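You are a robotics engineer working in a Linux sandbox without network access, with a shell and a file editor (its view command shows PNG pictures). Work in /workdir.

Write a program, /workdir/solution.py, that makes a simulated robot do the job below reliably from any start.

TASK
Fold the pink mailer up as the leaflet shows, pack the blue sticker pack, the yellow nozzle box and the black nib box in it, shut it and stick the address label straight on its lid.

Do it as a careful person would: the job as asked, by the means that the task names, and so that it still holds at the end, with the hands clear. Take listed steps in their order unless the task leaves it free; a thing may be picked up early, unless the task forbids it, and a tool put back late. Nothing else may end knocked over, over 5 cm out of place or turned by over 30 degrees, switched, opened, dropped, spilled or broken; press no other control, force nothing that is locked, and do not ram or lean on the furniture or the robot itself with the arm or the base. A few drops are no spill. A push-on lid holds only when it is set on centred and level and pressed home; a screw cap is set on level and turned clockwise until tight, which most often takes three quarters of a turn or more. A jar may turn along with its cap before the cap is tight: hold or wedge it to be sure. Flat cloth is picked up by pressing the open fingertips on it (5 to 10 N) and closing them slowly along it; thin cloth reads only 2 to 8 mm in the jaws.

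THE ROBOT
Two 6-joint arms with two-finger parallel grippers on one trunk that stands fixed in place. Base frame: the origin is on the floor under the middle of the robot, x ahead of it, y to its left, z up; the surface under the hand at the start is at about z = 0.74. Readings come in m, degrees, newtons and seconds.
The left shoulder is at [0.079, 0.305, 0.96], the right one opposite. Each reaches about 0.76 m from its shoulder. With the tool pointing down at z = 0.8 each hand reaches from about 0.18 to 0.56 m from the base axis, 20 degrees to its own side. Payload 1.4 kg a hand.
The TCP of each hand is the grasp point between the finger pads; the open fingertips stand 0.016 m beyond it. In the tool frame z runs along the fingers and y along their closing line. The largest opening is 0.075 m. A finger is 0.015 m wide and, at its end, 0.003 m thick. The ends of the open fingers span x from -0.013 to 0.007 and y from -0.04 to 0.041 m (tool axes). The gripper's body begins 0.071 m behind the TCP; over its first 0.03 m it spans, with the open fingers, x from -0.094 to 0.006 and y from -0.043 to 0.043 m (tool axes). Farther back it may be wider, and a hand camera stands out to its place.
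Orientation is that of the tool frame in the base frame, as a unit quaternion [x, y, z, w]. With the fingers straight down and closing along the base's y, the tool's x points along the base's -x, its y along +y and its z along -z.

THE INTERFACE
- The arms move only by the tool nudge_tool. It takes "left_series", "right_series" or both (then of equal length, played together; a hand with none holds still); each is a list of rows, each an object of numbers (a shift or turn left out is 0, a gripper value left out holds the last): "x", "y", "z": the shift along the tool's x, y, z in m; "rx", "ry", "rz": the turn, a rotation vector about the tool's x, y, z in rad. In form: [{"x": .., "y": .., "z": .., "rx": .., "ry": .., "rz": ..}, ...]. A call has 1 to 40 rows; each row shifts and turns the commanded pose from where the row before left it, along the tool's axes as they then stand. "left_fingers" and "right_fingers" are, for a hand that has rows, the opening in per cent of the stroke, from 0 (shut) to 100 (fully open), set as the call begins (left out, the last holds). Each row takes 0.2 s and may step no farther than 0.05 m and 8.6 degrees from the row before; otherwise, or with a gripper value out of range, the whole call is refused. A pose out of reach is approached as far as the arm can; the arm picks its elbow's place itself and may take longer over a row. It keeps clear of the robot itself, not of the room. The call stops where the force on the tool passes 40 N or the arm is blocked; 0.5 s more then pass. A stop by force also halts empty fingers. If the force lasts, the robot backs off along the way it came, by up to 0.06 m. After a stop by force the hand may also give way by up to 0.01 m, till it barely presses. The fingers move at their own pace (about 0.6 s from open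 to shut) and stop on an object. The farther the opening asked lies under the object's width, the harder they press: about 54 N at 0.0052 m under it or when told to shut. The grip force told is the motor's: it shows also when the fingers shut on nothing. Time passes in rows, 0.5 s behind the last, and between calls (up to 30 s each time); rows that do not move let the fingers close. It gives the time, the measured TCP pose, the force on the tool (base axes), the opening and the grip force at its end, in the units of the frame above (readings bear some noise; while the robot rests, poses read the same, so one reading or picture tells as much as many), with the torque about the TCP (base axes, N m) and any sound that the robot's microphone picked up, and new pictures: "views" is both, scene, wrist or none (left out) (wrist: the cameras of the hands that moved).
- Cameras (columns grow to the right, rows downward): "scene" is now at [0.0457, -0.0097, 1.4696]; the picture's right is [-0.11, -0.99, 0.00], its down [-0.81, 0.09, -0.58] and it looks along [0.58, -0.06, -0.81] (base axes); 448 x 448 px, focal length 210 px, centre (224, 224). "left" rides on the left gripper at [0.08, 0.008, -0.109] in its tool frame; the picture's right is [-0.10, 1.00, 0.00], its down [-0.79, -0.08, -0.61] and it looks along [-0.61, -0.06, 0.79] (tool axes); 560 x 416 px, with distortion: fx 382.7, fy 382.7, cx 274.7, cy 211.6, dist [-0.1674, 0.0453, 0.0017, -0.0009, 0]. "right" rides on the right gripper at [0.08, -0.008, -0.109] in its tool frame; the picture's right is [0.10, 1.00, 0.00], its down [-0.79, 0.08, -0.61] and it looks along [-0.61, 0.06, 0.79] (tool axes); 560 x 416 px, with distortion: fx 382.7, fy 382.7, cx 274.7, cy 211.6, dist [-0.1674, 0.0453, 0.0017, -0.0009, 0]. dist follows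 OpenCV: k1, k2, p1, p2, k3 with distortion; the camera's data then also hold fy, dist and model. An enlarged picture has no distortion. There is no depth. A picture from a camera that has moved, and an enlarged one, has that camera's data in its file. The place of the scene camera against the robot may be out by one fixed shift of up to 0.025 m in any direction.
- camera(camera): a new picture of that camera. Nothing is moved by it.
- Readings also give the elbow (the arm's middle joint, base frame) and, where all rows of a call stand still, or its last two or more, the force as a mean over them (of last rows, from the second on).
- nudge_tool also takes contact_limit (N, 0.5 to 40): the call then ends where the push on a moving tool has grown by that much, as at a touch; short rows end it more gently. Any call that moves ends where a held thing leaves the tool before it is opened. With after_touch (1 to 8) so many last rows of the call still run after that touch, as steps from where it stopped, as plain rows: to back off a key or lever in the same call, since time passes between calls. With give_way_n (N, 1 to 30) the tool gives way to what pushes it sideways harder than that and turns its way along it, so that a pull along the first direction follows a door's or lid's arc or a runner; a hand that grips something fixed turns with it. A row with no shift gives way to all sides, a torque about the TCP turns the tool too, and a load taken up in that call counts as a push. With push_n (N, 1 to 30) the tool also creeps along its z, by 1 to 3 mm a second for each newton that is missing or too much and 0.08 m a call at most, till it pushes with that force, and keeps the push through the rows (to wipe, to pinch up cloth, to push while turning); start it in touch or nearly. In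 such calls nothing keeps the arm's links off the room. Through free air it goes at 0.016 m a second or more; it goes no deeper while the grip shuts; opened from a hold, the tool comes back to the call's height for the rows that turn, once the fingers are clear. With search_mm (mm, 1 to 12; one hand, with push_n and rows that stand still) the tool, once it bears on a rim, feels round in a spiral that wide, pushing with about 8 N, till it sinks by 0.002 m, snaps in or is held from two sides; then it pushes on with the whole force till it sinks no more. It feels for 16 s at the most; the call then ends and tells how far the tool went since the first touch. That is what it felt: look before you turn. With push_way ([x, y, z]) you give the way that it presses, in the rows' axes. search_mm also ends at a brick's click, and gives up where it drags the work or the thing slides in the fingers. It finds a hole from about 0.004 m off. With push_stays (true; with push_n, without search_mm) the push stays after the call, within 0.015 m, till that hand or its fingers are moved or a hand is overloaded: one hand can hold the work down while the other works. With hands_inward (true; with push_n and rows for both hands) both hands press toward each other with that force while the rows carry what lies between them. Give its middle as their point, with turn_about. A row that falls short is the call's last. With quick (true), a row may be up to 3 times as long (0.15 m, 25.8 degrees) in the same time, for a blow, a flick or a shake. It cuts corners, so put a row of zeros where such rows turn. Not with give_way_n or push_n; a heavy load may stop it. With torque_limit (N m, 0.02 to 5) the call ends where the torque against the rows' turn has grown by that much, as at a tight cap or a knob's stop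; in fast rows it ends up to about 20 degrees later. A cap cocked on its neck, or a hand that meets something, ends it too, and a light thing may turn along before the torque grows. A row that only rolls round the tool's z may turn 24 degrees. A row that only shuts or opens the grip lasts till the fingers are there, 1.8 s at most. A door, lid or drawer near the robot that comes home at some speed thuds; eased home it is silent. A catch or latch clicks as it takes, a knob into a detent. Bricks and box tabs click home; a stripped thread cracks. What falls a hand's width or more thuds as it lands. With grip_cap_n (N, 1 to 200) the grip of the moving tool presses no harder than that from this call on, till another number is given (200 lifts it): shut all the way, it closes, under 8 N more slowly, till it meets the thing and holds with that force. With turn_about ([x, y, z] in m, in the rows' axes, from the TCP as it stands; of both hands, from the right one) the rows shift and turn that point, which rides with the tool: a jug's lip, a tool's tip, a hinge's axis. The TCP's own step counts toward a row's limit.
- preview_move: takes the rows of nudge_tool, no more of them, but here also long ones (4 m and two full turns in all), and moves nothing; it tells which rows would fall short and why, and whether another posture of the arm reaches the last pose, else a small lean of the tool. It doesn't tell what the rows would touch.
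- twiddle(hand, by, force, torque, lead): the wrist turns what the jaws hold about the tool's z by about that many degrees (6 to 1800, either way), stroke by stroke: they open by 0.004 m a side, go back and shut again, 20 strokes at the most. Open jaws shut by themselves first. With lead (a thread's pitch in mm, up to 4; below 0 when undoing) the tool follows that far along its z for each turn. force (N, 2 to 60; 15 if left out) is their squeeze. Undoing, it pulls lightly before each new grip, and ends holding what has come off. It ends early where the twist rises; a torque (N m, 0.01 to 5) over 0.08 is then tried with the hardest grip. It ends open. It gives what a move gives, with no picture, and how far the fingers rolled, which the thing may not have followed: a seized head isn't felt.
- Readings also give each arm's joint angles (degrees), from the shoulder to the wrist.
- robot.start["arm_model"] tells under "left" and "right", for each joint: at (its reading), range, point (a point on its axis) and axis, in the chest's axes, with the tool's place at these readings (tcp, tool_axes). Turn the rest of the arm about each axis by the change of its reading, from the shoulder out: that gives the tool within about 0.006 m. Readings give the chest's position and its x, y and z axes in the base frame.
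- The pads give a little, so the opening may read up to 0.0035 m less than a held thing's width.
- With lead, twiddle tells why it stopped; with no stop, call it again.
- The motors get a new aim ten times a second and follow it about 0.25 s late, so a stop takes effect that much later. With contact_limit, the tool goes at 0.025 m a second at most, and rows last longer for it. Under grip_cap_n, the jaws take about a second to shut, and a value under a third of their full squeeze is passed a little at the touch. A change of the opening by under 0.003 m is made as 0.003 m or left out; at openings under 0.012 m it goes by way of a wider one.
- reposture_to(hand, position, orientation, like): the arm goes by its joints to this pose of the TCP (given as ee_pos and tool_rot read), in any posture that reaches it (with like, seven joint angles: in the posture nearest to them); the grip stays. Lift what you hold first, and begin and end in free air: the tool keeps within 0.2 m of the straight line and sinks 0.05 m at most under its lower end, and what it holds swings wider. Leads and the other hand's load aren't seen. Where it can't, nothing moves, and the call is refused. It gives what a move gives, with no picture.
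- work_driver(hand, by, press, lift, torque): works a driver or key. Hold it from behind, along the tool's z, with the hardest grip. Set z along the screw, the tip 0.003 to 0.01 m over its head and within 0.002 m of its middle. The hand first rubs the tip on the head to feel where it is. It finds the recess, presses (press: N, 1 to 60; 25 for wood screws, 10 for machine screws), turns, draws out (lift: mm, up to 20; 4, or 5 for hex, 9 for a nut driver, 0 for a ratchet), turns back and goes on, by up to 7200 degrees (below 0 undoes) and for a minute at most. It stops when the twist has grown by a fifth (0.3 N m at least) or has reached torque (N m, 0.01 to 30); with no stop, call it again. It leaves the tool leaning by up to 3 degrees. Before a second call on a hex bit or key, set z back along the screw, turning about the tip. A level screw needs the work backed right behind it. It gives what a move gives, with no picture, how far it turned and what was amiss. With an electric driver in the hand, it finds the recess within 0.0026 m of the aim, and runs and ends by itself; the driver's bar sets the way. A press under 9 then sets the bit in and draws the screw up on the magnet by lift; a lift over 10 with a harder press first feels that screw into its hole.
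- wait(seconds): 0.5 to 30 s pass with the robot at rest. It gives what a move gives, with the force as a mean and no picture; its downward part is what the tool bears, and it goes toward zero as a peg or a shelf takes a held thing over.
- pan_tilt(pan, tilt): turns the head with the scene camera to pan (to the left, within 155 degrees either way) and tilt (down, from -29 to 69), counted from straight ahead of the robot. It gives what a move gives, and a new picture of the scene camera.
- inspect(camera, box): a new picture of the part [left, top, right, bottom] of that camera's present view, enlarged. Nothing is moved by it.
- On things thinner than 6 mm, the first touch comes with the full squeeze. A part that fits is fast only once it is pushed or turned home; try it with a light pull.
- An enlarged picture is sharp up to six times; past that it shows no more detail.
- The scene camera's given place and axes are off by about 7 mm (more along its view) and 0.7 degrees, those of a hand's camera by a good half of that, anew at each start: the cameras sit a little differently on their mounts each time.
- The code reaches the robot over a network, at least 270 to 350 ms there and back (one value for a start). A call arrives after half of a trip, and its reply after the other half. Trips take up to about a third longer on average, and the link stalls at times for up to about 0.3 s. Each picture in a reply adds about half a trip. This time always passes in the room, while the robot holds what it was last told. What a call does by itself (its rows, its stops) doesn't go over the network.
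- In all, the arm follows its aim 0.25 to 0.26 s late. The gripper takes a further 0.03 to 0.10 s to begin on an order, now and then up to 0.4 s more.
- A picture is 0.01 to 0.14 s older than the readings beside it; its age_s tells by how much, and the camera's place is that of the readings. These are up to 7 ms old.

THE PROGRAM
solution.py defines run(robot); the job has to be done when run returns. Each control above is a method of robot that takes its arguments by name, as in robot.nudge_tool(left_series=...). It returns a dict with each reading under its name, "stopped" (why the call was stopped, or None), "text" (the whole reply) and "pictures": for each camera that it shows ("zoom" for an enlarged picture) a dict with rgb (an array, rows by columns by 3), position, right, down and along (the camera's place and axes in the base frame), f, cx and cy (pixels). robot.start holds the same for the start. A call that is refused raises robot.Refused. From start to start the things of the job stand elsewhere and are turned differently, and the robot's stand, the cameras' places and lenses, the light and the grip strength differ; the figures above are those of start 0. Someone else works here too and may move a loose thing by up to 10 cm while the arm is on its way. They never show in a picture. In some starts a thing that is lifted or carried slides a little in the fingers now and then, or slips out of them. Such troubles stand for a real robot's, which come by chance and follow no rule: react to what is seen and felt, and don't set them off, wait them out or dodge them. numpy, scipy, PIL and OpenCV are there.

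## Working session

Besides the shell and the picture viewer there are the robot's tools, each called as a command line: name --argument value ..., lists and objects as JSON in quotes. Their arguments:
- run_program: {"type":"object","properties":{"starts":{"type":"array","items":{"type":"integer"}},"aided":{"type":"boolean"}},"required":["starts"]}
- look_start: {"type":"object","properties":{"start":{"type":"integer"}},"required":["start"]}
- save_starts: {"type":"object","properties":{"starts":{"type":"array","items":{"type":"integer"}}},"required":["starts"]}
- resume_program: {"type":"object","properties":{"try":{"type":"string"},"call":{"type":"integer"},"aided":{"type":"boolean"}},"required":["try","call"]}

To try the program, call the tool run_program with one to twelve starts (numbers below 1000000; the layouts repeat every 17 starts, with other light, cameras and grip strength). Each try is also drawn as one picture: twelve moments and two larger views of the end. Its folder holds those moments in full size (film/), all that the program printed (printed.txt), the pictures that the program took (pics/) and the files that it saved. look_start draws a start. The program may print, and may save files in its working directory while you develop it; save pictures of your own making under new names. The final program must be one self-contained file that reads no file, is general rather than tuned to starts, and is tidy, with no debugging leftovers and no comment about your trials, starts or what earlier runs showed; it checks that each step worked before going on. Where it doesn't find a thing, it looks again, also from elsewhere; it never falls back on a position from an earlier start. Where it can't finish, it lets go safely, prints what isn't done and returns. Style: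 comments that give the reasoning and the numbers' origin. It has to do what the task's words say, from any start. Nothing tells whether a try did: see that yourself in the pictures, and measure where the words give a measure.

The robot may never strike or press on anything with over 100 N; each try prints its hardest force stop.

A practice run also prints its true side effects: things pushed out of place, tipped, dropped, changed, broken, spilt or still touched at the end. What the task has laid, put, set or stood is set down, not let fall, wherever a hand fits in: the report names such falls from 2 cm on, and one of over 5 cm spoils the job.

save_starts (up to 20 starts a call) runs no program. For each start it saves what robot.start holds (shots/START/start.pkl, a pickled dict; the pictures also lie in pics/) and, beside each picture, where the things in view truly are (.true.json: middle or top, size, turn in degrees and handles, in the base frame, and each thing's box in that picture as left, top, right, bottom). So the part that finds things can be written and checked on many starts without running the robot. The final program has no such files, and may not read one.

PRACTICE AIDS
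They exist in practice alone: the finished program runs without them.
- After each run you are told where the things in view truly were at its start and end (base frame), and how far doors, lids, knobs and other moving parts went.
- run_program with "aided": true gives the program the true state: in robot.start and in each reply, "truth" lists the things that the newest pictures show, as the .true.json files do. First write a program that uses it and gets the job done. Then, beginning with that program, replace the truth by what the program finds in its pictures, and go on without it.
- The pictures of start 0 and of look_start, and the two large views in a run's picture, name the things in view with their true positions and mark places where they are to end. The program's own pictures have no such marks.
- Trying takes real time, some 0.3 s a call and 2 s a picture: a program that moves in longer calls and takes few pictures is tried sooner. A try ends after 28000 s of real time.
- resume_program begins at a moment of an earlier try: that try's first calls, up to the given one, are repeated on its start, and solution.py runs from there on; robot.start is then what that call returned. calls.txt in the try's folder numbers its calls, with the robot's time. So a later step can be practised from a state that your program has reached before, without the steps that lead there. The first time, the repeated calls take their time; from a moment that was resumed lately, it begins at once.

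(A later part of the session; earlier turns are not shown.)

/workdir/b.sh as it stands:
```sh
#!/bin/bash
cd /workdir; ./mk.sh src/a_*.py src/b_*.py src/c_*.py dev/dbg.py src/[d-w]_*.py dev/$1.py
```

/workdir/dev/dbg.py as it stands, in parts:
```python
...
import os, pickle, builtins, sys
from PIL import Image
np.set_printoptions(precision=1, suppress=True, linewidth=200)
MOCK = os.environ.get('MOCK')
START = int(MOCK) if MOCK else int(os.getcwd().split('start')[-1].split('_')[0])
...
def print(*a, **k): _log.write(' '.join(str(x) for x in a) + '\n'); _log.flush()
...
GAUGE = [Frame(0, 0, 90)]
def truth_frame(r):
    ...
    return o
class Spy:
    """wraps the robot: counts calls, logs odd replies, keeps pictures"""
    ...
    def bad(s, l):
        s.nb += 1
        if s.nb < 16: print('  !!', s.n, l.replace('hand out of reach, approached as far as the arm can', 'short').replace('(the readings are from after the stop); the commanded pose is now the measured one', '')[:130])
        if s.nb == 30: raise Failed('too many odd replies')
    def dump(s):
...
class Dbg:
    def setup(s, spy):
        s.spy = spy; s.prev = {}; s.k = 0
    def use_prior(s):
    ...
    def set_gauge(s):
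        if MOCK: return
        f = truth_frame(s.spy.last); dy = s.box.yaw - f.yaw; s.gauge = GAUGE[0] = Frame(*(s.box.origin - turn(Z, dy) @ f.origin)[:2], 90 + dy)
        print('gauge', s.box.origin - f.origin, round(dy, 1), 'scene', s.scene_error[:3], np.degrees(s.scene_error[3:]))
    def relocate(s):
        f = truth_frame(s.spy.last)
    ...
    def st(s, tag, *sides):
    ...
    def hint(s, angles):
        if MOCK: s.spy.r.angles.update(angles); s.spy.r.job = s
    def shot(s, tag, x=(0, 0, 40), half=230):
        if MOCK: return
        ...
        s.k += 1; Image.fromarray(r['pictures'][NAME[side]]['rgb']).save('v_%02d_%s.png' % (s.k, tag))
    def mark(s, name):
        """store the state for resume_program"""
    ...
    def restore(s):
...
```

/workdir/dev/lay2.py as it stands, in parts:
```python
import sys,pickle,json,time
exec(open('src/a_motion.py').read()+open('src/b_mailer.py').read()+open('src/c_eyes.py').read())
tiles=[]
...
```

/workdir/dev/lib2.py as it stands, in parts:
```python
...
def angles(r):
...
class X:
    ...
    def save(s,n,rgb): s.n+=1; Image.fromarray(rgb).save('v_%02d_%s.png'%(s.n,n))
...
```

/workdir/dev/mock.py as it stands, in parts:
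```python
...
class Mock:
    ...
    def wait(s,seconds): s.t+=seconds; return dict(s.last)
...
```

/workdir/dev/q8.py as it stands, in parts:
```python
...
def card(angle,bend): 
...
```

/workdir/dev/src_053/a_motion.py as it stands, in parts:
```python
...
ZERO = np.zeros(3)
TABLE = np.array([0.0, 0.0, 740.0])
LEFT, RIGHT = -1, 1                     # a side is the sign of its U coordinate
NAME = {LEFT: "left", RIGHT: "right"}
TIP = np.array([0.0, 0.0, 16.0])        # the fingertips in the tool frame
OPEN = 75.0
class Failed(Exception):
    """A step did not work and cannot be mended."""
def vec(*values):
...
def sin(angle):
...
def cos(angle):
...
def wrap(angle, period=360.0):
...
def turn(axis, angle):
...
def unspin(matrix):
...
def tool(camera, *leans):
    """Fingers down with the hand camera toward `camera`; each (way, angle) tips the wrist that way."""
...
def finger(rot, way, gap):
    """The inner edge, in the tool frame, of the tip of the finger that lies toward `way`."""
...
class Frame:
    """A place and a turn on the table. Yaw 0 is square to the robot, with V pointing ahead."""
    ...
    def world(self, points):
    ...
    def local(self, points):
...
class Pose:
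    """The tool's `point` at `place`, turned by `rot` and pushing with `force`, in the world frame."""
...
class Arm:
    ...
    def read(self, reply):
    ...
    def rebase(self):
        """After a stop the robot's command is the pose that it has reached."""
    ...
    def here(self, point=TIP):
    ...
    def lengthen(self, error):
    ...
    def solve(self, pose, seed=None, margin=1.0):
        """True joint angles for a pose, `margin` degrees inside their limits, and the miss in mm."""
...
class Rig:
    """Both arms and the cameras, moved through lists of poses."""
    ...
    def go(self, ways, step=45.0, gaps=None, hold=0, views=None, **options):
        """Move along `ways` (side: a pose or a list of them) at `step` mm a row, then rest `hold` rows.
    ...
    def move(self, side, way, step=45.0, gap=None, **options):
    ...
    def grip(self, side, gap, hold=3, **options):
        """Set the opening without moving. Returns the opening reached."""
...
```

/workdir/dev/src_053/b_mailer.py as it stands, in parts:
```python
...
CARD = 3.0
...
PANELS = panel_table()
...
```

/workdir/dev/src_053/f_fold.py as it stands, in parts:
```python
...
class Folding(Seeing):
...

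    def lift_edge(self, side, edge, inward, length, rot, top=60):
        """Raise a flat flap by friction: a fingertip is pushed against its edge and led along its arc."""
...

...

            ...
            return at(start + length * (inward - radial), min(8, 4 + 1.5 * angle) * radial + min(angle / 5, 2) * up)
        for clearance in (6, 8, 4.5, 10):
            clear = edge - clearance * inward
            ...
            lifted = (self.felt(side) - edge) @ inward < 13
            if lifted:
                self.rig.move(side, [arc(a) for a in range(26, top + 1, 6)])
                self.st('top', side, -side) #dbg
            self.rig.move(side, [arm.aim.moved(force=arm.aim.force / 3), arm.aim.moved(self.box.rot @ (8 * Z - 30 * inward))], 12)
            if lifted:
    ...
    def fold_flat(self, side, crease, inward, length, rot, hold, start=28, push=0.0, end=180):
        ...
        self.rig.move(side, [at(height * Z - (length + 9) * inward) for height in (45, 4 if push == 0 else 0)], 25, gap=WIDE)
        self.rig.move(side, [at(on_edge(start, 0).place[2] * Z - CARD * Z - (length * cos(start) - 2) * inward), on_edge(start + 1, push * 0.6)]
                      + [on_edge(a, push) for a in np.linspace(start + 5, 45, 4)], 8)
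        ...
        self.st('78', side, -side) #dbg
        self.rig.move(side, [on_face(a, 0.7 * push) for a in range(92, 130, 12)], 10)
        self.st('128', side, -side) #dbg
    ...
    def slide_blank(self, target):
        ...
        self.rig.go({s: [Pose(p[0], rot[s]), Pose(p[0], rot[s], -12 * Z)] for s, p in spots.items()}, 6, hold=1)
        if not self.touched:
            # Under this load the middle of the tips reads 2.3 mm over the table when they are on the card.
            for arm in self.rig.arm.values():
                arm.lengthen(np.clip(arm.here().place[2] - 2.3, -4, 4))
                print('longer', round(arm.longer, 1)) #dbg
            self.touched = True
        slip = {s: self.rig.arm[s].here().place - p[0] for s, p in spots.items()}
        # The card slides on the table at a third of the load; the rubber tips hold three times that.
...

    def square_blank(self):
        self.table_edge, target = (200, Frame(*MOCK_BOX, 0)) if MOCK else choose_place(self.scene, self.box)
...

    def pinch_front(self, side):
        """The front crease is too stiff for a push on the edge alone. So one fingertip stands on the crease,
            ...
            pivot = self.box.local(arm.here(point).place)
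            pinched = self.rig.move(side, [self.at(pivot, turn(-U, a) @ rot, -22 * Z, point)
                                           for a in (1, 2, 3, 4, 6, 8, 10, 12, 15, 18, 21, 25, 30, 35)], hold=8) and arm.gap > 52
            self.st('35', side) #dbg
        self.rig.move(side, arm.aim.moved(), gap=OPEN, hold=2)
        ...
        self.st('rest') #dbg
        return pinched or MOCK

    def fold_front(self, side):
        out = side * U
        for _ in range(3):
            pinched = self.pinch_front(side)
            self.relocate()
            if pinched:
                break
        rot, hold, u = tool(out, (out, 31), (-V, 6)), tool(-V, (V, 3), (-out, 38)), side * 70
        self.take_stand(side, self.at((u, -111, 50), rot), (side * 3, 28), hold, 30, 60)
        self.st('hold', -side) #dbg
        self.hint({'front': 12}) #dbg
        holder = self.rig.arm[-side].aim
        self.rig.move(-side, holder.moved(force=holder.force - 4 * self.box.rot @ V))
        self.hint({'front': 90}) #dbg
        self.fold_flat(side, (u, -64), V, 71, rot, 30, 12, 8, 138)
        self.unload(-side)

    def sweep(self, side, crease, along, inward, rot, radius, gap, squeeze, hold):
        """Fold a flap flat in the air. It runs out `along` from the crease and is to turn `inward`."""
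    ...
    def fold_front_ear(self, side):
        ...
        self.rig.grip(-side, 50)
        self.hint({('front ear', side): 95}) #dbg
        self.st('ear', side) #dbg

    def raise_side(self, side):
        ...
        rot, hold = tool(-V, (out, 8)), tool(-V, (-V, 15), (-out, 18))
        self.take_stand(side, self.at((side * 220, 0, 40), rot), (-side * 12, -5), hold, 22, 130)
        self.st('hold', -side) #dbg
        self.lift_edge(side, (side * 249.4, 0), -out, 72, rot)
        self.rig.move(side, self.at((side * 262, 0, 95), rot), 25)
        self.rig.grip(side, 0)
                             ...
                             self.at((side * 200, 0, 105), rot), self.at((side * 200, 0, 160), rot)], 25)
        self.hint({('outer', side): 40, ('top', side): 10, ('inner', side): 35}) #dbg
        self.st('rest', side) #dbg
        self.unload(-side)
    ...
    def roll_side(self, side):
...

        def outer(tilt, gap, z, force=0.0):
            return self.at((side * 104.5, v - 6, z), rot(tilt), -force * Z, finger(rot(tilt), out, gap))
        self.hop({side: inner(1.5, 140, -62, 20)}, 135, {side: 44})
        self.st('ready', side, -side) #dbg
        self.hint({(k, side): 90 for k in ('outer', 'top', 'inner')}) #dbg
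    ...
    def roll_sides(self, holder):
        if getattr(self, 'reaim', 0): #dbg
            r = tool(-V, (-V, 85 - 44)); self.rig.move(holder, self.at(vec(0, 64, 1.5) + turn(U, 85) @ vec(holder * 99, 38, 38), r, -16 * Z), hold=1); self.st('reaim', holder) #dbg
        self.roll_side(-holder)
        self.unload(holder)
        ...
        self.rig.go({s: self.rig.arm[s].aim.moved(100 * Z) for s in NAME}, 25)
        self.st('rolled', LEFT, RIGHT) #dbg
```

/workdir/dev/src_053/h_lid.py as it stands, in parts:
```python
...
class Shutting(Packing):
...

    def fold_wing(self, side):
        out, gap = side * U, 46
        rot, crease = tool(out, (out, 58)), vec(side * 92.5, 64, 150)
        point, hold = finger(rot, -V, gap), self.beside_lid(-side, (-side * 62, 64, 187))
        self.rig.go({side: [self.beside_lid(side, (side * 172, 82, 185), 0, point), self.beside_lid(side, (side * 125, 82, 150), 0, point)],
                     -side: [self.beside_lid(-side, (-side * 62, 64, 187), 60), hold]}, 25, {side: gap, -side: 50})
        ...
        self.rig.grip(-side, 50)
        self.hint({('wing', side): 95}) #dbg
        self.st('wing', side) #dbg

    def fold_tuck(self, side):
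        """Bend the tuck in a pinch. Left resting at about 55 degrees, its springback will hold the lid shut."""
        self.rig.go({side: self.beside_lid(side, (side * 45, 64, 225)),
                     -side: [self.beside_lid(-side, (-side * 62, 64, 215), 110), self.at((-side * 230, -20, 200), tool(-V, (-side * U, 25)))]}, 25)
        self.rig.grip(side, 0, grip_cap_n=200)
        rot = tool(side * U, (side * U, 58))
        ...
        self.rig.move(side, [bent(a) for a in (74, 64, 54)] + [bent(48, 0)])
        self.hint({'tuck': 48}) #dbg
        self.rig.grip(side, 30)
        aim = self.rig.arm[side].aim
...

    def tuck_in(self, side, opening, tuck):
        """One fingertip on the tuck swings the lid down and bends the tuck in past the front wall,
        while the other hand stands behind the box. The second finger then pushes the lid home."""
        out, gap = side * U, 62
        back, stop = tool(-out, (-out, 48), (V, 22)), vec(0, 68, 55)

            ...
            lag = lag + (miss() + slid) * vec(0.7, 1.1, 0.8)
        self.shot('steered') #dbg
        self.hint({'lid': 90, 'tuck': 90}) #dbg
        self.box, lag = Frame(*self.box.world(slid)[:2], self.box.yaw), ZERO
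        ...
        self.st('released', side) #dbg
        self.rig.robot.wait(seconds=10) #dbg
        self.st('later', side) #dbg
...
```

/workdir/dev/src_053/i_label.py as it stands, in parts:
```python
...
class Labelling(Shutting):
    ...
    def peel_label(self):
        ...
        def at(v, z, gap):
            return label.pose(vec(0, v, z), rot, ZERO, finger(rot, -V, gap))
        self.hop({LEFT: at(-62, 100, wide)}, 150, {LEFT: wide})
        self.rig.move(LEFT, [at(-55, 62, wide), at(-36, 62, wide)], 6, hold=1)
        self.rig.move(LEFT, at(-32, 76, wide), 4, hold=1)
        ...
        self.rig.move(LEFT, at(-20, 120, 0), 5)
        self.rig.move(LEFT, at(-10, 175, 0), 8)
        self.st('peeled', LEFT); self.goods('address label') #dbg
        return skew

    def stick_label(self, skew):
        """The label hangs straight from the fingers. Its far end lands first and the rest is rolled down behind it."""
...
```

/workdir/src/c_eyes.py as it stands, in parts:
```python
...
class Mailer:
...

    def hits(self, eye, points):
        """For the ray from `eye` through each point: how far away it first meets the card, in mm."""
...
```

View /tmp/m.png

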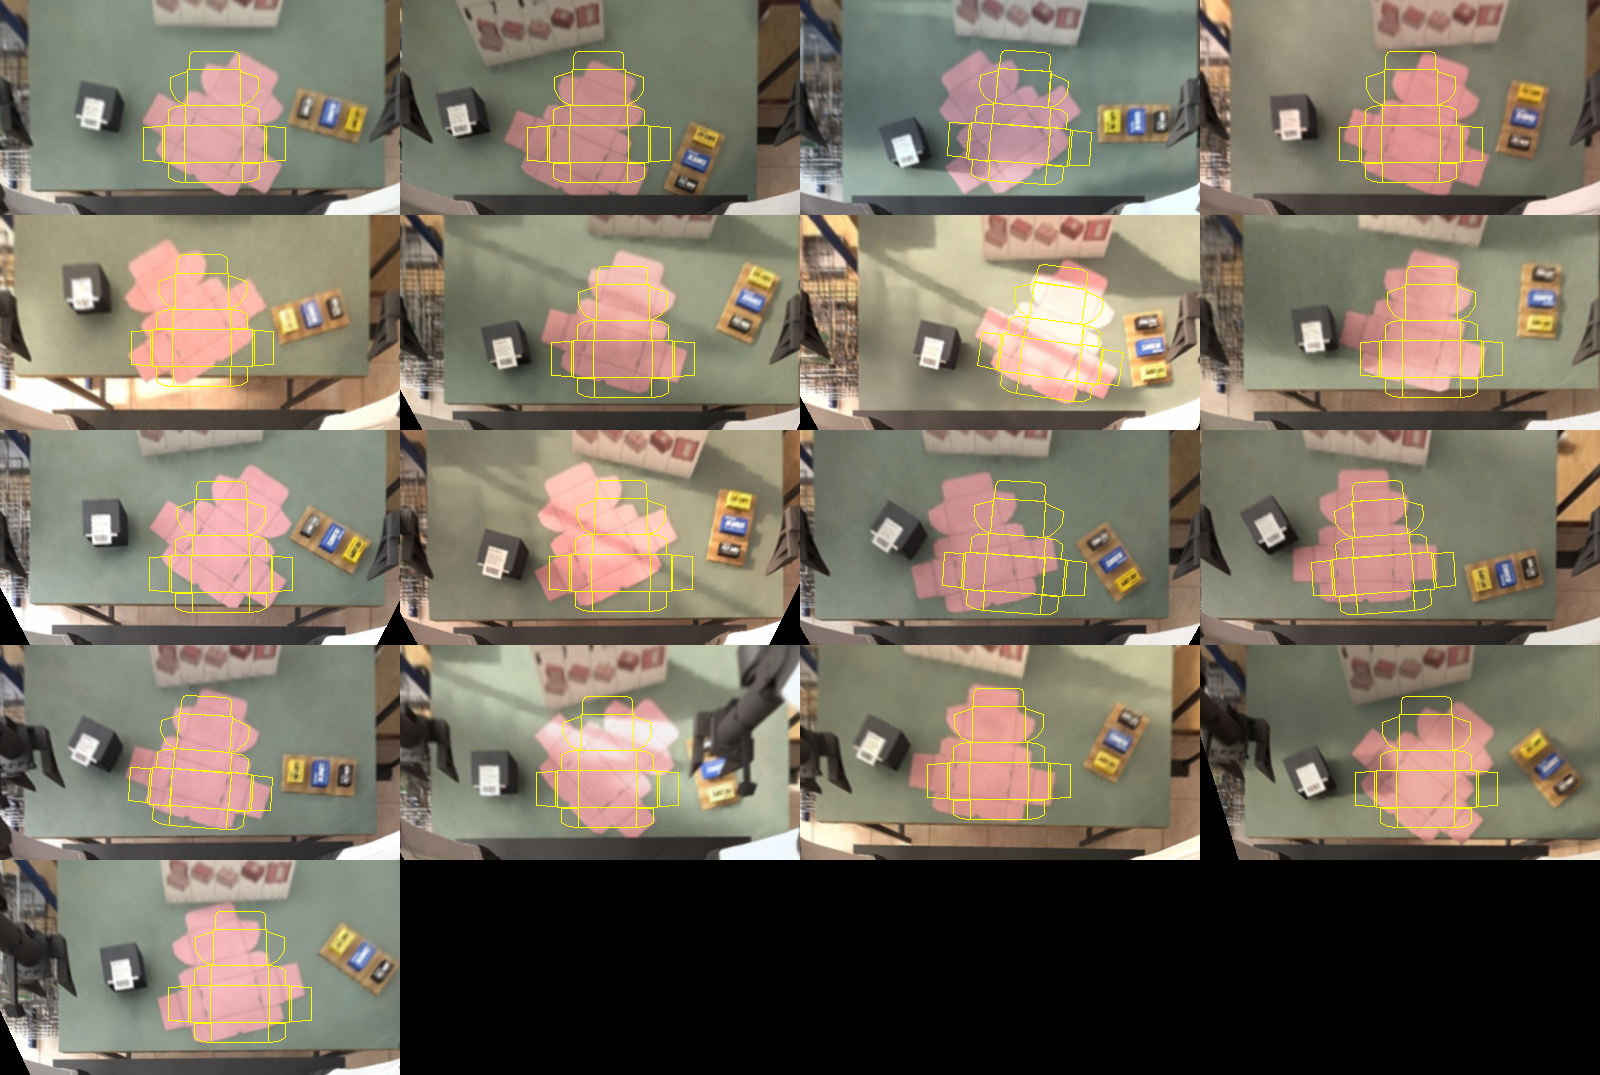

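```bash
cd /workdir; cat > src/e_seeing.py <<'E'


# Length, width and height of each thing, as measured in pictures.
GOODS = {"blue sticker pack": (85, 52, 16), "yellow nozzle box": (75, 48, 16), "black nib box": (70, 40, 16)}
LABEL = (90, 60, 0)
BOARD, FEEDER = 8.0, 75.0               # the heights at which the goods and the label lie


class Seeing(Hands):
    """Finding the things, and keeping track of them."""

    def hand_views(self):
        return [HandView(self.rig.reply["pictures"][arm.name], arm)
                for arm in self.rig.arm.values() if arm.name in self.rig.reply["pictures"]]

    def scene_view(self, points=None, margin=0.0):
        """The head camera's picture, enlarged around `points`, and corrected once the camera is calibrated."""
        if points is None:
            view = View(self.rig.robot.camera(camera="scene")["pictures"]["scene"])
        else:
            pixels = self.scene.project(np.concatenate([points + margin * way for way in (U, -U, V, -V)]))[0]
            middle, half = (pixels.min(0) + pixels.max(0)) / 2, max(38, np.ptp(pixels, axis=0).max() / 2 + 4)
            size = np.array(self.scene.light.shape[::-1] * 2)
            window = np.r_[middle - half, middle + half].clip(0, size).astype(int).tolist()
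            view = View(self.rig.robot.inspect(camera="scene", box=window)["pictures"]["zoom"])
        view.shift_by(self.scene_error, view.place)
        return view

    def park(self):
        """Both hands up and out to the sides, where they hide nothing from the head camera."""
        poses = {s: Pose(vec(200, -s * 490, 250), tool(-U)) for s in NAME}
        ways = {s: self.way_to(s, pose, 170) for s, pose in poses.items()
                if np.linalg.norm(self.rig.arm[s].aim.at(TIP) - pose.place) > 30}
        if ways:
            self.rig.go(ways)

    def looks(self, points, margin):
        """Pictures of a place, for as long as more are wanted: from the head, then from each hand."""
        self.park()
        yield self.scene_view(points, margin)
        middle = points.mean(0)
        for side in sorted(NAME, key=lambda s: s * middle[1]):
            # A hand's camera looks 37 degrees ahead of its fingers.
            pose = Pose(vec(np.clip(middle[0] - 110, 250, 380), -side * np.clip(-side * middle[1], 0, 480), 300), tool(-U))
            self.hop({side: pose}, 300, {side: OPEN}, hold=1, views="wrist")
            views = self.hand_views()
            self.park()
            yield from views

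    def find_mailer(self):
        self.rig.go({s: arm.aim.moved() for s, arm in self.rig.arm.items()}, gaps={LEFT: OPEN, RIGHT: OPEN})
        self.park()
        for pan in (0, 25, -25):
            self.scene = View(self.rig.robot.pan_tilt(pan=pan, tilt=57)["pictures"]["scene"])
            self.box = find_blank(self.scene)
            if self.box:
                return
        raise Failed("the flat mailer is not to be seen")

    def calibrate_arms(self):
        """Picture the blank from postures like those of the work to come, and fit the errors of arms and head."""
        for _ in range(3):
            stand = Frame(np.clip(self.box.origin[0], 350, 400), np.clip(self.box.origin[1], -90, 90), 0)
            views = []
            for u, v, z, swing, forward, outward in ((130, 70, 170, 0, 5, 10), (110, 110, 130, 0, 35, 12), (140, -20, 125, 0, 0, 28),
                                                     (100, 20, 150, 45, 18, 18), (90, -20, 125, 90, 5, 30), (105, -40, 190, 80, 12, 12)):
                self.rig.go({s: stand.pose(vec(s * u, v, z), tool(turn(Z, s * swing) @ -V, (-V, forward), (s * U, outward)))
                             for s in NAME}, hold=2, views="wrist")
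                views += self.hand_views()
            self.park()
            if MOCK: return #dbg
            before, self.scene = self.box, self.scene_view()
            self.box = find_blank(self.scene) or before
            # The pictures only fit together if nobody has moved the blank meanwhile.
            if np.linalg.norm(self.box.origin - before.origin) < 12 and abs(wrap(self.box.yaw - before.yaw)) < 6:
                break
        self.box, errors = calibrate(list(self.rig.arm.values()), views, self.box)
        print('cal', np.array([e for _, e in errors]), *[f'\n  {np.degrees(a.offsets)} {a.shift} {a.mount[:3]}' for a in self.rig.arm.values()]) #dbg
        for arm in self.rig.arm.values():
            arm.rebase()
        blank = Mailer(self.box, {})
        view = self.scene_view(blank.corners(), 30)
        place, rot = view.place, view.rot
        view.shift_by(np.r_[self.box.origin - match_outline(blank, [view], 50, 3).box.origin, ZERO], place)
        fit_mailer(blank, [view], (15, 0.012), reach=(12, 8, 5, 3, 2), backed_too=False)
        self.scene_error = np.r_[view.place - place, unspin(view.rot @ rot.T)]
        self.scene.shift_by(self.scene_error, self.scene.place)
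        self.set_gauge() #dbg

    def survey(self):
        self.find_mailer()
        self.calibrate_arms()
        self.table = find_table(self.scene) if not MOCK else (vec(200, -650), vec(1000, 650))
        for name in GOODS:
            self.find_thing(name)
        self.find_label()

    def look(self, *creases):
        """Measure where the mailer stands, and the angles of the creases that were worked on."""
        if MOCK: self.park(); self.hint(self.angles); return self.st('look') #dbg
        choices = {crease: range(0, 111, 5) for crease in creases}
        best = (Mailer(self.box, self.angles), 0.0)
        for shift, swing in ((25, 10), (120, 40), (25, 10)):
            guess = Mailer(best[0].box, self.angles)
            for view in self.looks(guess.corners(), shift):
                best = max(best, track(match_outline(guess, [view], shift, swing), view, choices), key=lambda found: found[1])
                if shift < 100 or best[1] > 0.3:
                    break
            # In a close view half of the edges or more are found when the fit is right, and a fifth when it is wrong.
            if best[1] > 0.4 and shift < 100:
                break
        self.seen(*best, creases, view) #dbg
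        if best[1] < 0.25:
            raise Failed("the mailer is not to be seen")
        self.box, self.angles = best[0].box, best[0].angles

    def spot(self, view, colour, size, base, near, span):
        """A closer fit of a block that has been seen at about `near`."""
        return find_block(view, colour, size, base, near.origin - span, near.origin + span,
                          near.yaw + np.arange(-9, 10, 1.0), 1.0)

    def search(self, name, colour, size, base, yaws, least):
        """Look for a thing within 130 mm of where it was last seen, then all over the table."""
        low, high = self.table[0] + 20, vec(750, self.table[1][1] - 20)
        # The goods lie together, so one that has not been seen yet is sought by the others.
        known = [frame.origin[:2] for key, frame in self.places.items() if key == name or {key, name} <= set(GOODS)]
        last = self.places[name].origin[:2] if name in self.places else np.mean(known, 0) if known else None
        regions = [] if last is None else [(np.maximum(low, last - 130 - 70 * (name not in self.places)), np.minimum(high, last + 130 + 70 * (name not in self.places)))]
        for low, high in regions + [(low, high)]:
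            for view in self.looks(np.c_[[low, high, (low[0], high[1]), (high[0], low[1])], np.zeros(4)], 40):
                frame = find_block(view, colour, size, base, low, high, yaws, 2.5)[0]
                if not isinstance(view, HandView):
                    view = self.scene_view(frame.origin[None] + base * Z, 90)
                frame, score = self.spot(view, colour, size, base, frame, 12)
                self.found(name, frame, score) #dbg
                if score > least:
                    self.places[name] = frame
                    return frame, view
        raise Failed(f"the {name} is not to be seen")

    def find_thing(self, name):
        """One of the goods, and the height of what it lies on."""
        if MOCK: self.park(); c, y = things.place(START % 17, name); self.places.setdefault(name, Frame(c[0], c[1], y)); return self.places[name], 8 #dbg
        colour, size = name.split()[0], GOODS[name]
        thing, view = self.search(name, colour, size, BOARD, range(0, 180, 6), 0.38)
        around = view.sample(view.pink, view.project(thing.world([(u * (size[1] / 2 + 14), v, 0) for u in NAME for v in (-25, 0, 25)]))[0])
        if (around < GREEN).mean() > 0.6 or (around > 2 * PINK).mean() > 0.6:
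            return self.spot(view, colour, size, 0.0, thing, 12)[0], 0.0
        return thing, BOARD

    def find_label(self):
        if MOCK: self.park(); c, y = things.place(START % 17, 'address label'); self.places['address label'] = Frame(c[0], c[1], y + 90); return self.places['address label'] #dbg
        return self.search("address label", "white", LABEL, FEEDER, range(-78, 79, 6), 0.4)[0]
E
python3 - <<'E'
s=open('src/c_eyes.py').read()
s=s.replace('''    def hits(self, eye, points):''','''    def corners(self):
        return self.box.world(np.concatenate(list(slabs(self.angles).values())))

    def hits(self, eye, points):''')
open('src/c_eyes.py','w').write(s)

s=open('src/f_fold.py').read()
# fold_flat from any start angle
a=s.index("        self.rig.move(side, [at(on_edge(start, 0)"); b=s.index("        self.rig.move(side, [on_face(a, 0.7 * push) for a in range(92")
s=s[:a]+'''        self.rig.move(side, [at((length * sin(start) - deep) * Z - (length * cos(start) + 6) * inward)] * (start > 35)
                      + [at((length * sin(start) - deep) * Z - (length * cos(start) - 2) * inward), on_edge(start + 1, push * 0.6)]
                      + [on_edge(a, push) for a in np.linspace(start + 5, 45, 4) if start < 40], 8)
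        self.st('45', side, -side) #dbg
        self.rig.move(side, [on_edge(max(a, start + 1), push * share) for a, share in ((56, 0.9), (67, 0.75), (78, 0.65))], 10)
        self.st('78', side, -side) #dbg
'''+s[b:]
s=s.replace('''        if not self.touched:
            # Under this load the middle of the tips reads 2.3 mm over the table when they are on the card.
            for arm in self.rig.arm.values():
                arm.lengthen(np.clip(arm.here().place[2] - 2.3, -4, 4))
                print('longer', round(arm.longer, 1)) #dbg
            self.touched = True
''','''        # Under this load the middle of the tips reads 2.3 mm over the table when they are on the card.
        for arm in self.rig.arm.values():
            arm.lengthen(np.clip(arm.here().place[2] - 2.3, -4, 4) if not MOCK else 0)
        print('longer', *[round(arm.longer, 1) for arm in self.rig.arm.values()]) #dbg
''')
a=s.index("    def square_blank"); b=s.index("    def pinch_front")
s=s[:a]+'''    def square_blank(self, target, slack):
        """Slide the blank to `target` unless it lies there already, to within `slack` mm."""
        def there():
            miss = self.box.origin - target.origin
            return abs(miss[0]) < slack and abs(miss[1]) < 2 * slack and abs(wrap(self.box.yaw - target.yaw)) < slack / 2
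        self.achieve("the blank does not slide into place", there, lambda: self.slide_blank(target), tries=5)

    def crease_back_ear(self, side):
        out, angle = side * U, self.angles.get(("back ear", side), 0)
        rot = tool(-V, (out, 8), (-V, 4))
        self.take_stand(side, self.at((side * (130 if angle < 10 else 175), 92, 40 + angle), rot),
                        (-side * 35, 45), tool(-V, (-out, 25), (-V, 10)), 22, 100)
        self.st('hold', -side) #dbg
        if angle < 10:
            self.lift_edge(side, (side * 159.5, 92), -out, 60, rot)
        self.fold_flat(side, (side * 100, 92), -out, 60, tool(-V, (out, 22), (-V, 10)), 5, 28 if angle < 10 else angle)
        self.unload(-side)
        self.angles["back ear", side] = 95

'''+s[b:]
s=s.replace('''            pinched = self.rig.move(side, [self.at(pivot, turn(-U, a) @ rot, -22 * Z, point)
                                           for a in (1, 2, 3, 4, 6, 8, 10, 12, 15, 18, 21, 25, 30, 35)], hold=8) and arm.gap > 52
''','''            self.rig.move(side, [self.at(pivot, turn(-U, a) @ rot, -22 * Z, point)
                                 for a in (1, 2, 3, 4, 6, 8, 10, 12, 15, 18, 21, 25, 30, 35)], hold=8)
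''').replace('''        return pinched or MOCK
''','''        self.angles["front"] = 15
''')
a=s.index("    def fold_front(self"); b=s.index("    def sweep")
s=s[:a]+'''    def fold_front(self, side):
        out, angle = side * U, self.angles.get("front", 0)
        if angle < 8:
            return self.pinch_front(side)
        rot, hold, u = tool(out, (out, 31), (-V, 6)), tool(-V, (V, 3), (-out, 38)), side * 70
        self.take_stand(side, self.at((u, -111 - angle / 2, 50 + angle / 2), rot), (side * 3, 28), hold, 30, 60 + angle / 2)
        self.st('hold', -side) #dbg
        holder = self.rig.arm[-side].aim
        self.rig.move(-side, holder.moved(force=holder.force - 4 * self.box.rot @ V))
        self.hint({'front': 90}) #dbg
        self.fold_flat(side, (u, -64), V, 71, rot, 30, 12 if angle < 24 else angle - 3, 8, 138)
        self.unload(-side)
        self.angles["front"] = 81

'''+s[b:]
s=s.replace('''        self.hint({('front ear', side): 95}) #dbg
''','''        self.angles["front ear", side] = 95
''')
s=s.replace('''        self.lift_edge(side, (side * 249.4, 0), -out, 72, rot)
''','''        if self.angles.get(("inner", side), 0) < 12:
            self.lift_edge(side, (side * 249.4, 0), -out, 72, rot)
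''').replace('''self.at((side * 220, 0, 40), rot), (-side * 12, -5)''','''self.at((side * 220, 0, 40 + self.angles.get(("inner", side), 0)), rot), (-side * 12, -5)''')
s=s.replace('''        self.hint({('outer', side): 40, ('top', side): 10, ('inner', side): 35}) #dbg
''','''        self.angles.update({("outer", side): 36, ("top", side): 10, ("inner", side): 30})
''')
s=s.replace('''
        def outer(tilt, gap, z, force=0.0):
            return self.at((side * 104.5, v - 6, z), rot(tilt), -force * Z, finger(rot(tilt), out, gap))
''','')
a=s.index("        if getattr(self, 'reaim'"); b=s.index("        self.roll_side(-holder)")
s=s[:a]+"        self.raise_back(holder)\n"+s[b:]
s=s.replace('''        self.st('rolled', LEFT, RIGHT) #dbg
''','''        self.angles = {key: 90.0 for key in PANELS if key != "floor" and "lid" not in lineage(key)} | {"lid": 0.0}
        self.st('rolled', LEFT, RIGHT) #dbg
''')
s=s.replace('''    def lift_edge(''','''    def achieve(self, trouble, done, action, *creases, tries=3):
        """Repeat `action` until a look at the mailer and its `creases` shows that it is `done`."""
        while not done():
            if tries == 0:
                raise Failed(trouble)
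            tries -= 1
            action()
            self.look(*creases)

    def near(self):
        """The hand on whose side the mailer stands."""
        return RIGHT if self.box.origin[1] < 25 else LEFT

    def lift_edge(''',1)
s=s.replace('''            if lifted:
                return
        raise Failed("a flap does not lift off the table")
''','''            if lifted:
                return True
        return False
''').replace("for clearance in (6, 8, 4.5, 10):","for clearance in (6, 8, 4.5):")
s=s.replace('''        if angle < 10:
            self.lift_edge(side, (side * 159.5, 92), -out, 60, rot)
        self.fold_flat(side, (side * 100, 92), -out, 60, tool(-V, (out, 22), (-V, 10)), 5, 28 if angle < 10 else angle)
        self.unload(-side)
        self.angles["back ear", side] = 95
''','''        if angle >= 10 or self.lift_edge(side, (side * 159.5, 92), -out, 60, rot):
            self.fold_flat(side, (side * 100, 92), -out, 60, tool(-V, (out, 22), (-V, 10)), 5, 28 if angle < 10 else angle)
            self.angles["back ear", side] = 95
        self.unload(-side)
''').replace('''        if self.angles.get(("inner", side), 0) < 12:
            self.lift_edge(side, (side * 249.4, 0), -out, 72, rot)
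''','''        if self.angles.get(("inner", side), 0) < 12 and not self.lift_edge(side, (side * 249.4, 0), -out, 72, rot):
            return self.unload(-side)
''')
open('src/f_fold.py','w').write(s)
E
cat > src/g_pack.py <<'E'


# Where each thing is to lie across the box. They end 8 mm apart, which leaves room
# for a fingertip, and clear of where the lid's wings come down.
BERTHS = {"blue sticker pack": -52, "yellow nozzle box": 6, "black nib box": 58}


class Packing(Folding):
    """Putting the goods into the open mailer."""

    def grasp_for(self, thing, base, width):
        """A pose that takes a thing across its width, and its lean. The hand has to lean toward
        its camera by 22 degrees or more, or its body would meet the upright lid at the box."""
        arm = self.rig.arm[RIGHT]
        for roll in (0, 5, -5):
            for lean in (24, 31):
                for camera in (-thing.rot[:, 1], thing.rot[:, 1]):
                    height = base + 5 + abs(sin(roll)) * width / 2
                    pose = Pose(thing.origin + (4 + lean / 2) * camera + height * Z, turn(camera, roll) @ tool(camera, (camera, lean)))
                    if all(arm.solve(pose.moved(rise * Z), arm.home, 3)[1] < 1 for rise in (0, 60)):
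                        return pose, lean
        return None, None

    def rake(self, thing, base, width):
        """Draw a thing that is too far off toward the shoulder, with both fingertips behind it."""
        way = thing.rot[:, 0] * np.sign(thing.rot[:, 0] @ (self.rig.arm[RIGHT].points[0] - thing.origin))
        start = Pose(thing.origin - (width / 2 + 26) * way + (base + 9) * Z, tool(way, (way, 32)))
        self.rig.move(RIGHT, start.moved(60 * Z), gap=45)
        self.rig.move(RIGHT, [start, start.moved(85 * way), start.moved(78 * way), start.moved(70 * way + 50 * Z)], 12)
        self.st('raked', RIGHT) #dbg
        if MOCK: self.places[[k for k, f in self.places.items() if f is thing][0]] = Frame(*(thing.origin + 75 * way)[:2], thing.yaw) #dbg

    def carry_in(self, name):
        arm, size, u = self.rig.arm[RIGHT], GOODS[name], BERTHS[name]
        thing, base = self.find_thing(name)
        width, wide = size[1], min(OPEN, size[1] + 24)
        pose, lean = self.grasp_for(thing, base, width)
        if pose is None:
            return self.rake(thing, base, width)
        self.rig.move(RIGHT, [pose.moved(110 * Z), pose.moved(60 * Z)], gap=wide, hold=1, views="wrist")
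        seen, score = self.spot(*self.hand_views(), name.split()[0], size, base, thing, 25) if not MOCK else (thing, 1)
        self.found(name, seen, score) #dbg
        if score < 0.3:
            return
        swing = turn(Z, seen.yaw - thing.yaw)
        pose = Pose(seen.origin + swing @ (pose.place - thing.origin), swing @ pose.rot)
        self.rig.move(RIGHT, [pose.moved(40 * Z), pose], 12, hold=1)
        # The outer finger thickens upward: near a side wall the hand leans inward to clear the wall's top.
        # At the steeper lean the thing goes farther back, or the fingers would touch the front wall.
        tilt, gate = 10 * round(u / 55), self.at((235, -35, 125), tool(-V, (-V, 24)))
        place = self.at((u, 1.1 * (lean - 24) - lean / 2, CARD + 5 + abs(sin(tilt)) * width / 2), tool(-V, (-V, lean), (-U, tilt)))
        held = abs(self.rig.grip(RIGHT, 0, hold=4, grip_cap_n=25) - width) < 6 or MOCK
        self.st('held', RIGHT) #dbg
        if held:
            self.rig.move(RIGHT, [pose.moved(30 * Z), pose.moved(110 * Z), gate, place.moved(100 * Z)], 35, hold=1)
            self.st('over', RIGHT) #dbg
            # A move that was stopped on the way is finished, if the thing is still held.
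            if (arm.gap > width - 6 or MOCK) and np.linalg.norm(arm.aim.place - place.place - 100 * Z) > 10:
                self.hop({RIGHT: place.moved(100 * Z)}, 125)
            held = arm.gap > width - 6 or MOCK
        if held:
            self.rig.move(RIGHT, [place.moved(15 * Z), place.moved(-1 * Z)], 12, hold=1)
            self.st('down', RIGHT) #dbg
        self.rig.grip(RIGHT, width + 6 if held else wide, hold=2)
        self.rig.move(RIGHT, [arm.aim.moved(25 * Z), arm.aim.moved(105 * Z)], 25)
        if MOCK: self.mock_in.add(name) #dbg

    def inside(self, name):
        """Whether a thing lies on the mailer's floor, by the last look at the mailer."""
        if MOCK: return name in self.mock_in #dbg
        thing, score = find_block(self.view, name.split()[0], GOODS[name], CARD, self.box.origin - (30, 85, 0),
                                  self.box.origin + (30, 85, 0), self.box.yaw + np.arange(-90, 90, 6), 2.0)
        self.found(name, thing, score) #dbg
        return score > 0.35

    def pack(self):
        for name in GOODS:
            self.achieve(f"the {name} is not packed", lambda: self.inside(name), lambda: self.carry_in(name), tries=6)
E
python3 - <<'E'
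s=open('src/e_seeing.py').read()
s=s.replace("self.box, self.angles = best[0].box, best[0].angles","self.box, self.angles, self.view = best[0].box, best[0].angles, view")
open('src/e_seeing.py','w').write(s)
s=open('src/h_lid.py').read()
s=s.replace('''    def fold_wing(self, side):
''','''    def come_beside_lid(self, *sides):
        self.rig.go({s: self.beside_lid(s, (s * 190, 64, 240)) for s in sides}, gaps={s: 50 for s in sides})

    def fold_wing(self, side):
''').replace('''        self.rig.go({side: [self.beside_lid(side, (side * 172''','''        self.come_beside_lid(LEFT, RIGHT)
        self.rig.go({side: [self.beside_lid(side, (side * 172''')
s=s.replace('''        self.hint({('wing', side): 95}) #dbg
''','''        self.angles["wing", side] = 95
        self.hint(self.angles) #dbg
        self.rig.go({side: self.beside_lid(side, (side * 62, 62, 215), 110), -side: self.beside_lid(-side, (-side * 62, 64, 200), 130)}, 30)
''')
a=s.index("        self.rig.go({side: self.beside_lid(side, (side * 45, 64, 225)),"); b=s.index("        self.rig.grip(side, 0, grip_cap_n=200)")
s=s[:a]+'''        self.come_beside_lid(side)
        self.rig.move(side, [self.beside_lid(side, (side * 45, 64, 225), back) for back in (70, 0)], 25)
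'''+s[b:]
s=s.replace("        self.hint({'tuck': 48}) #dbg\n",'''        self.angles["tuck"] = 46
        self.hint(self.angles) #dbg
''')
s=s.replace("    def tuck_in(self, side, opening, tuck):","    def tuck_in(self, side):").replace('''        out, gap = side * U, 62
''','''        out, gap, opening, tuck = side * U, 62, 180 - self.angles["back"] - self.angles["lid"], self.angles["tuck"]
''')
s=s.replace("        self.shot('steered') #dbg\n","")
a=s.index("        self.rig.robot.wait(seconds=10)")
s=s[:a]+'''        self.angles.update(lid=90.0, tuck=88.0)
'''
open('src/h_lid.py','w').write(s)
s=open('src/i_label.py').read()
s=s.replace('''        self.hop({LEFT: at(-62, 100, wide)}, 150, {LEFT: wide})
        self.rig.move(LEFT, [at(-55, 62, wide),''','''        def seen():
            frame, score = self.spot(*self.hand_views(), "white", LABEL, FEEDER, label, 20) if not MOCK else (label, 1.0 * (self.rig.arm[LEFT].gap > 9))
            self.found('address label', frame, score) #dbg
            return frame if score > 0.35 else None
        self.hop({LEFT: at(-45, 135, wide)}, 160, {LEFT: wide}, hold=1, views="wrist")
        label = seen()
        if label is None:
            return None
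        self.rig.move(LEFT, at(-62, 100, wide), 20)
        self.rig.move(LEFT, [at(-55, 62, wide),''').replace('''        self.rig.move(LEFT, at(-10, 175, 0), 8)
''','''        self.rig.move(LEFT, at(-10, 175, 0), 8, hold=1, views="wrist")
''').replace('''        return skew

''','''        return None if seen() else skew

''').replace('''finger(rot, -V, gap))
        def seen''','''finger(rot, -V, gap))

        def seen''')
s+='''
    def label_lid(self):
        for _ in range(4):
            skew = self.peel_label()
            if skew is not None:
                break
            self.rig.grip(LEFT, 40)
        else:
            raise Failed("the label does not come off the feeder")
        self.stick_label(skew)
        self.look("lid")
        if MOCK: return #dbg
        label, score = self.spot(self.view, "white", LABEL, LID_TOP, Frame(*self.box.world(18 * U)[:2], self.box.yaw), 25)
        self.found('address label', label, score) #dbg
        if score < 0.35 or abs(label.yaw - self.box.yaw) > 8:
            raise Failed("the label is not straight on the lid")
'''
open('src/i_label.py','w').write(s)
E
cat > src/j_job.py <<'E'


class Job(Labelling):
    def __init__(self, robot):
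        self.rig = Rig(robot)
        self.scene_error, self.angles, self.places = np.zeros(6), {}, {}

    def bend(self, crease, least, action, *others, tries=3):
        """Repeat `action` until a crease rests at `least` degrees or more."""
        name = crease if isinstance(crease, str) else f"{NAME[crease[1]]} {crease[0]}"
        self.achieve(f"the {name} panel is not folded", lambda: self.angles.get(crease, 0) >= least, action, crease, *others, tries=tries)

    def lay_out(self):
        self.station = choose_place(self.scene, self.box, self.table[0][0], self.places["address label"],
                                    [self.places[name] for name in GOODS]) if not MOCK else Frame(*MOCK_BOX)
        print('station', self.table, self.station.origin, self.station.yaw) #dbg
        self.slide_blank(self.station)
        self.look()
        self.square_blank(self.station, 6)

    def flat_step(self, crease, least, action, *others, tries=3):
        """As long as both sides lie flat, a blank that has strayed can be slid back first."""
        def attempt():
            if max(self.angles.get((name, s), 0) for name in ("outer", "inner") for s in NAME) < 10:
                self.square_blank(self.station, 14)
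            action()
        self.bend(crease, least, attempt, *others, tries=tries)

    def roll(self):
        self.roll_sides(self.near())
        self.look()

    def steps(self):
        yield "find the mailer", self.survey
        yield "lay it out", self.lay_out
        yield "fold the front wall", lambda: self.flat_step("front", 70, lambda: self.fold_front(self.near()), tries=7)
        for s in NAME:
            yield f"fold the {NAME[s]} front ear", lambda: self.flat_step(("front ear", s), 78, lambda: self.fold_front_ear(s))
        for s in NAME:
            yield f"fold the {NAME[s]} back ear", lambda: self.flat_step(("back ear", s), 78, lambda: self.crease_back_ear(s), tries=4)
        for s in NAME:
            yield f"raise the {NAME[s]} side", lambda: self.flat_step(("outer", s), 22, lambda: self.raise_side(s), ("inner", s), tries=4)
        yield "lock the side walls", self.roll
        yield "pack the goods", self.pack
        for s in (RIGHT, LEFT):
            yield f"fold the {NAME[s]} wing", lambda: self.bend(("wing", s), 80, lambda: self.fold_wing(s))
        yield "fold the tuck", lambda: self.bend("tuck", 35, lambda: self.fold_tuck(-self.near()))
        yield "shut the lid", lambda: self.bend("lid", 82, lambda: self.tuck_in(self.near()), "tuck", tries=1)
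        yield "stick the label on", self.label_lid
E
python3 - <<'E'
s=open('dev/dbg.py').read()
s=s.replace("from PIL import Image\n","from PIL import Image\nsys.path.insert(0, '/workdir/dev'); import things\n")
a=s.index("    def shot(s, tag"); b=s.index("    def mark(s")
s=s[:a]+'''    def save(s, view, tag, mailer=None):
        im = np.ascontiguousarray(view.rgb.astype(np.uint8)); s.k += 1
        if mailer:
            for p in mailer.edges(view)[2][::2]: im[int(p[1] + .5), int(p[0] + .5)] = (0, 0, 255)
        Image.fromarray(im).save('v_%02d_%s.png' % (s.k, tag))
    def seen(s, m, share, creases, view):
        s.save(view, 'look', m); f = truth_frame(s.spy.last); T = {KEY[t['name'][12:]]: t['now'] for t in s.spy.last.get('truth', []) if 'now' in t}
        moved = s.box.local(m.box.origin)[:2]; old = s.box; s.box = m.box; s.st('look'); s.box = old
        nm = lambda k: k if isinstance(k, str) else k[0] + 'LR'[k[1] > 0]
        print(f'    seen {m.box.origin[:2].round()} y{m.box.yaw:.1f} moved {moved.round()} share {share:.2f}', *[f"{nm(k)}:{m.angles.get(k, 0):.0f}" for k in creases],
              *[f"!{nm(k)}:{m.angles.get(k, 0):.0f}/{a:.0f}" for k, a in T.items() if abs(m.angles.get(k, 0) - a) > 10])
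    def found(s, name, frame, score):
        if MOCK: return
        t = thing(s.spy.last, name); e = ''
        if t and score > 0.25: e = f"err {frame.local(GAUGE[0].world(vec(*t['centre']) * 1000))[:2]} {wrap(t['yaw'] + GAUGE[0].yaw - 90 * (name != 'address label') - frame.yaw, 180):.1f}"
        print(f'    [{s.spy.n}] {name[:4]} {frame.origin[:2].round()} {frame.yaw:.0f} s{score:.2f}', e)
    def goods(s, *names):
        if MOCK or not s.spy.start.get('truth'): return
        s.spy.camera(camera='scene')
        for n in names:
            t = thing(s.spy.last, n)
            if t: print('   ', n, s.box.local(GAUGE[0].world(vec(*t['centre']) * 1000 - TABLE)), round(wrap(t['yaw'] + GAUGE[0].yaw - s.box.yaw, 180), 1), t['tilt'])
'''+s[b:]
s=s.replace("class Spy:",'''KEY = {'front wall': 'front', 'back wall': 'back', 'lid': 'lid', 'tuck flap': 'tuck'}
for _s, _n in NAME.items():
    for _a, _b in (('outer wall', 'outer'), ('inner wall', 'inner'), ('wall top', 'top'), ('lid wing', 'wing'), ('front ear', 'front ear'), ('back ear', 'back ear')): KEY[_n + ' ' + _a] = (_b, _s)
class Spy:''')
s=s.replace('''        if MOCK: return
        f = truth_frame(s.spy.last); dy''','''        s.gauge = GAUGE[0]
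        if MOCK or not truth_frame(s.spy.last): return
        f = truth_frame(s.spy.last); dy''')
s=s.replace("s.spy = spy; s.prev = {}; s.k = 0","s.spy = spy; s.prev = {}; s.k = 0; s.mock_in = set()")
s=s.replace("s.nb == 30","s.nb == 60").replace("if s.nb < 16","if s.nb < 40")
open('dev/dbg.py','w').write(s)
E
cat > dev/x5.py <<'E'
class DJob(Job,Dbg):
    def __init__(s,robot):
        spy=Spy(robot); s.setup(spy); Job.__init__(s,spy); s.hint({})
        if MOCK: s.use_prior(); s.box=Frame(*MOCK_BOX); s.find_mailer=s.park
STOP=os.environ.get('STOP') or 'xx'
def run(robot):
    j=DJob(robot); done=j.restore()
    try:
        for name,f in j.steps():
            if done:
                if name==done: done=None
                continue
            if MOCK: print(name)
            f(); j.mark(name)
            if STOP in name: break
    except Failed as e: print('FAILED',e)
    except Exception:
        import traceback; print(traceback.format_exc())
    j.spy.dump()
E
./b.sh x5; python3 dev/mock.py 9 370,-76,0
```

```text
find the mailer
lay it out
station (array([ 200., -650.]), array([1000.,  650.])) [370. -76.   0.] 0.0
longer 0.0 0.0
  look joint=4(r4) arms=38(f-b/f+b)
fold the front wall
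  press joint=4(r4)
  look joint=1(r4) -miss=-85(r)
  hop joint=4(r4)
  45 plates=0(r:f-b/front)
  128 plates=1(r:f+b/front)
  look joint=4(l4)
fold the left front ear
  wall held joint=4(r4)
  clamped plates=0(l:f+b/front)
  look joint=4(r4)
fold the right front ear
  clamped plates=0(r:f+b/front)
  look joint=4(r4)
fold the left back ear
  flat arms=38(f-b/plate)
  rest arms=40(f-b/plate)
  look joint=4(r4)
fold the right back ear
  flat arms=38(plate/f+b)
  rest arms=40(plate/f+b)
  look joint=4(r4)
raise the left side
  look joint=4(r4)
raise the right side
  look joint=4(r4)
lock the side walls
  swung card=10(r:cam/front)
  swung card=10(r:cam/front)
  16 plates=0(l:f-b/('outer', -1))
  0 card=5(l:plate/('top', -1)) plates=0(l:f+b/('outer', -1))
  squeezed card=5(l:plate/('top', -1)) plates=0(l:f+b/('front ear', -1))
  slid card=2(l:plate/('top', -1)) plates=0(l:f+b/('front ear', -1))
  slid card=0(l:plate/('top', -1)) plates=0(l:f+b/('outer', -1))
  slid card=0(l:plate/('outer', -1)) plates=0(l:f+b/('outer', -1))
  slid card=0(l:plate/('front ear', -1)) plates=0(l:f+b/('outer', -1))
  15 card=0(l:plate/('front ear', -1)) plates=0(l:f+b/('top', -1))
  0 card=0(l:plate/('front ear', -1)) plates=0(l:f+b/('outer', -1))
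  16 plates=0(r:f+b/('outer', 1))
  0 card=5(r:plate/('top', 1)) plates=0(r:f-b/('outer', 1))
  squeezed card=5(r:plate/('top', 1)) plates=0(r:f+b/('front ear', 1))
  slid card=2(r:plate/('top', 1)) plates=0(r:f+b/('front ear', 1))
  slid card=0(r:plate/('top', 1)) plates=0(r:f+b/('front ear', 1))
  slid card=0(r:plate/('outer', 1)) plates=0(r:f+b/('front ear', 1))
  slid card=0(r:plate/('front ear', 1)) plates=0(r:f+b/('front ear', 1))
  15 card=0(r:plate/('front ear', 1)) plates=0(r:f-b/('top', 1))
  0 card=0(r:plate/('front ear', 1)) plates=0(r:f+b/('front ear', 1))
  look joint=4(r4)
pack the goods
  look joint=4(r4)
  raked -miss=-8(r)
  look joint=4(r4)
  held joint=1(r4)
  down card=8(r:plate/front)
  look joint=4(r4) card=8(r:plate/front)
  look joint=4(r4)
fold the right wing
  lid held joint=1(l4) -miss=-9(l) plates=0(l:f+b/lid)
  swept plates=0(l:f+b/lid)
  swept card=8(r:plate/tuck) plates=0(l:f+b/lid)
  clamped card=7(r:plate/tuck) plates=0(r:f+b/lid)
  wing joint=1(l4) -miss=-22(l) card=7(r:plate/tuck)
  look joint=1(l4) -miss=-22(l)
fold the left wing
  lid held joint=1(l4) -miss=-9(l) plates=0(r:f+b/lid)
  swept plates=0(r:f+b/lid)
  swept card=8(l:plate/tuck) plates=0(r:f+b/lid)
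  clamped card=7(l:plate/tuck) plates=0(r:f+b/lid)
  wing joint=1(l4) -miss=-18(r) card=7(l:plate/tuck)
  look joint=1(l4) -miss=-18(r)
fold the tuck
  50 joint=1(l4) -miss=-9(l) plates=0(l:f+b/tuck)
  look joint=4(l4)
shut the lid
  over joint=1(r4)
  ready joint=4(l4) plates=0(l:f-b/back)
  ((-59, 112, 18, 5), array([-0.,  0.,  0.])) plates=0(l:f-b/back)
  released joint=4(l4)
  look joint=4(r4)
stick the label on
  peeled joint=4(l4)
  look joint=4(l4)
time 667
```

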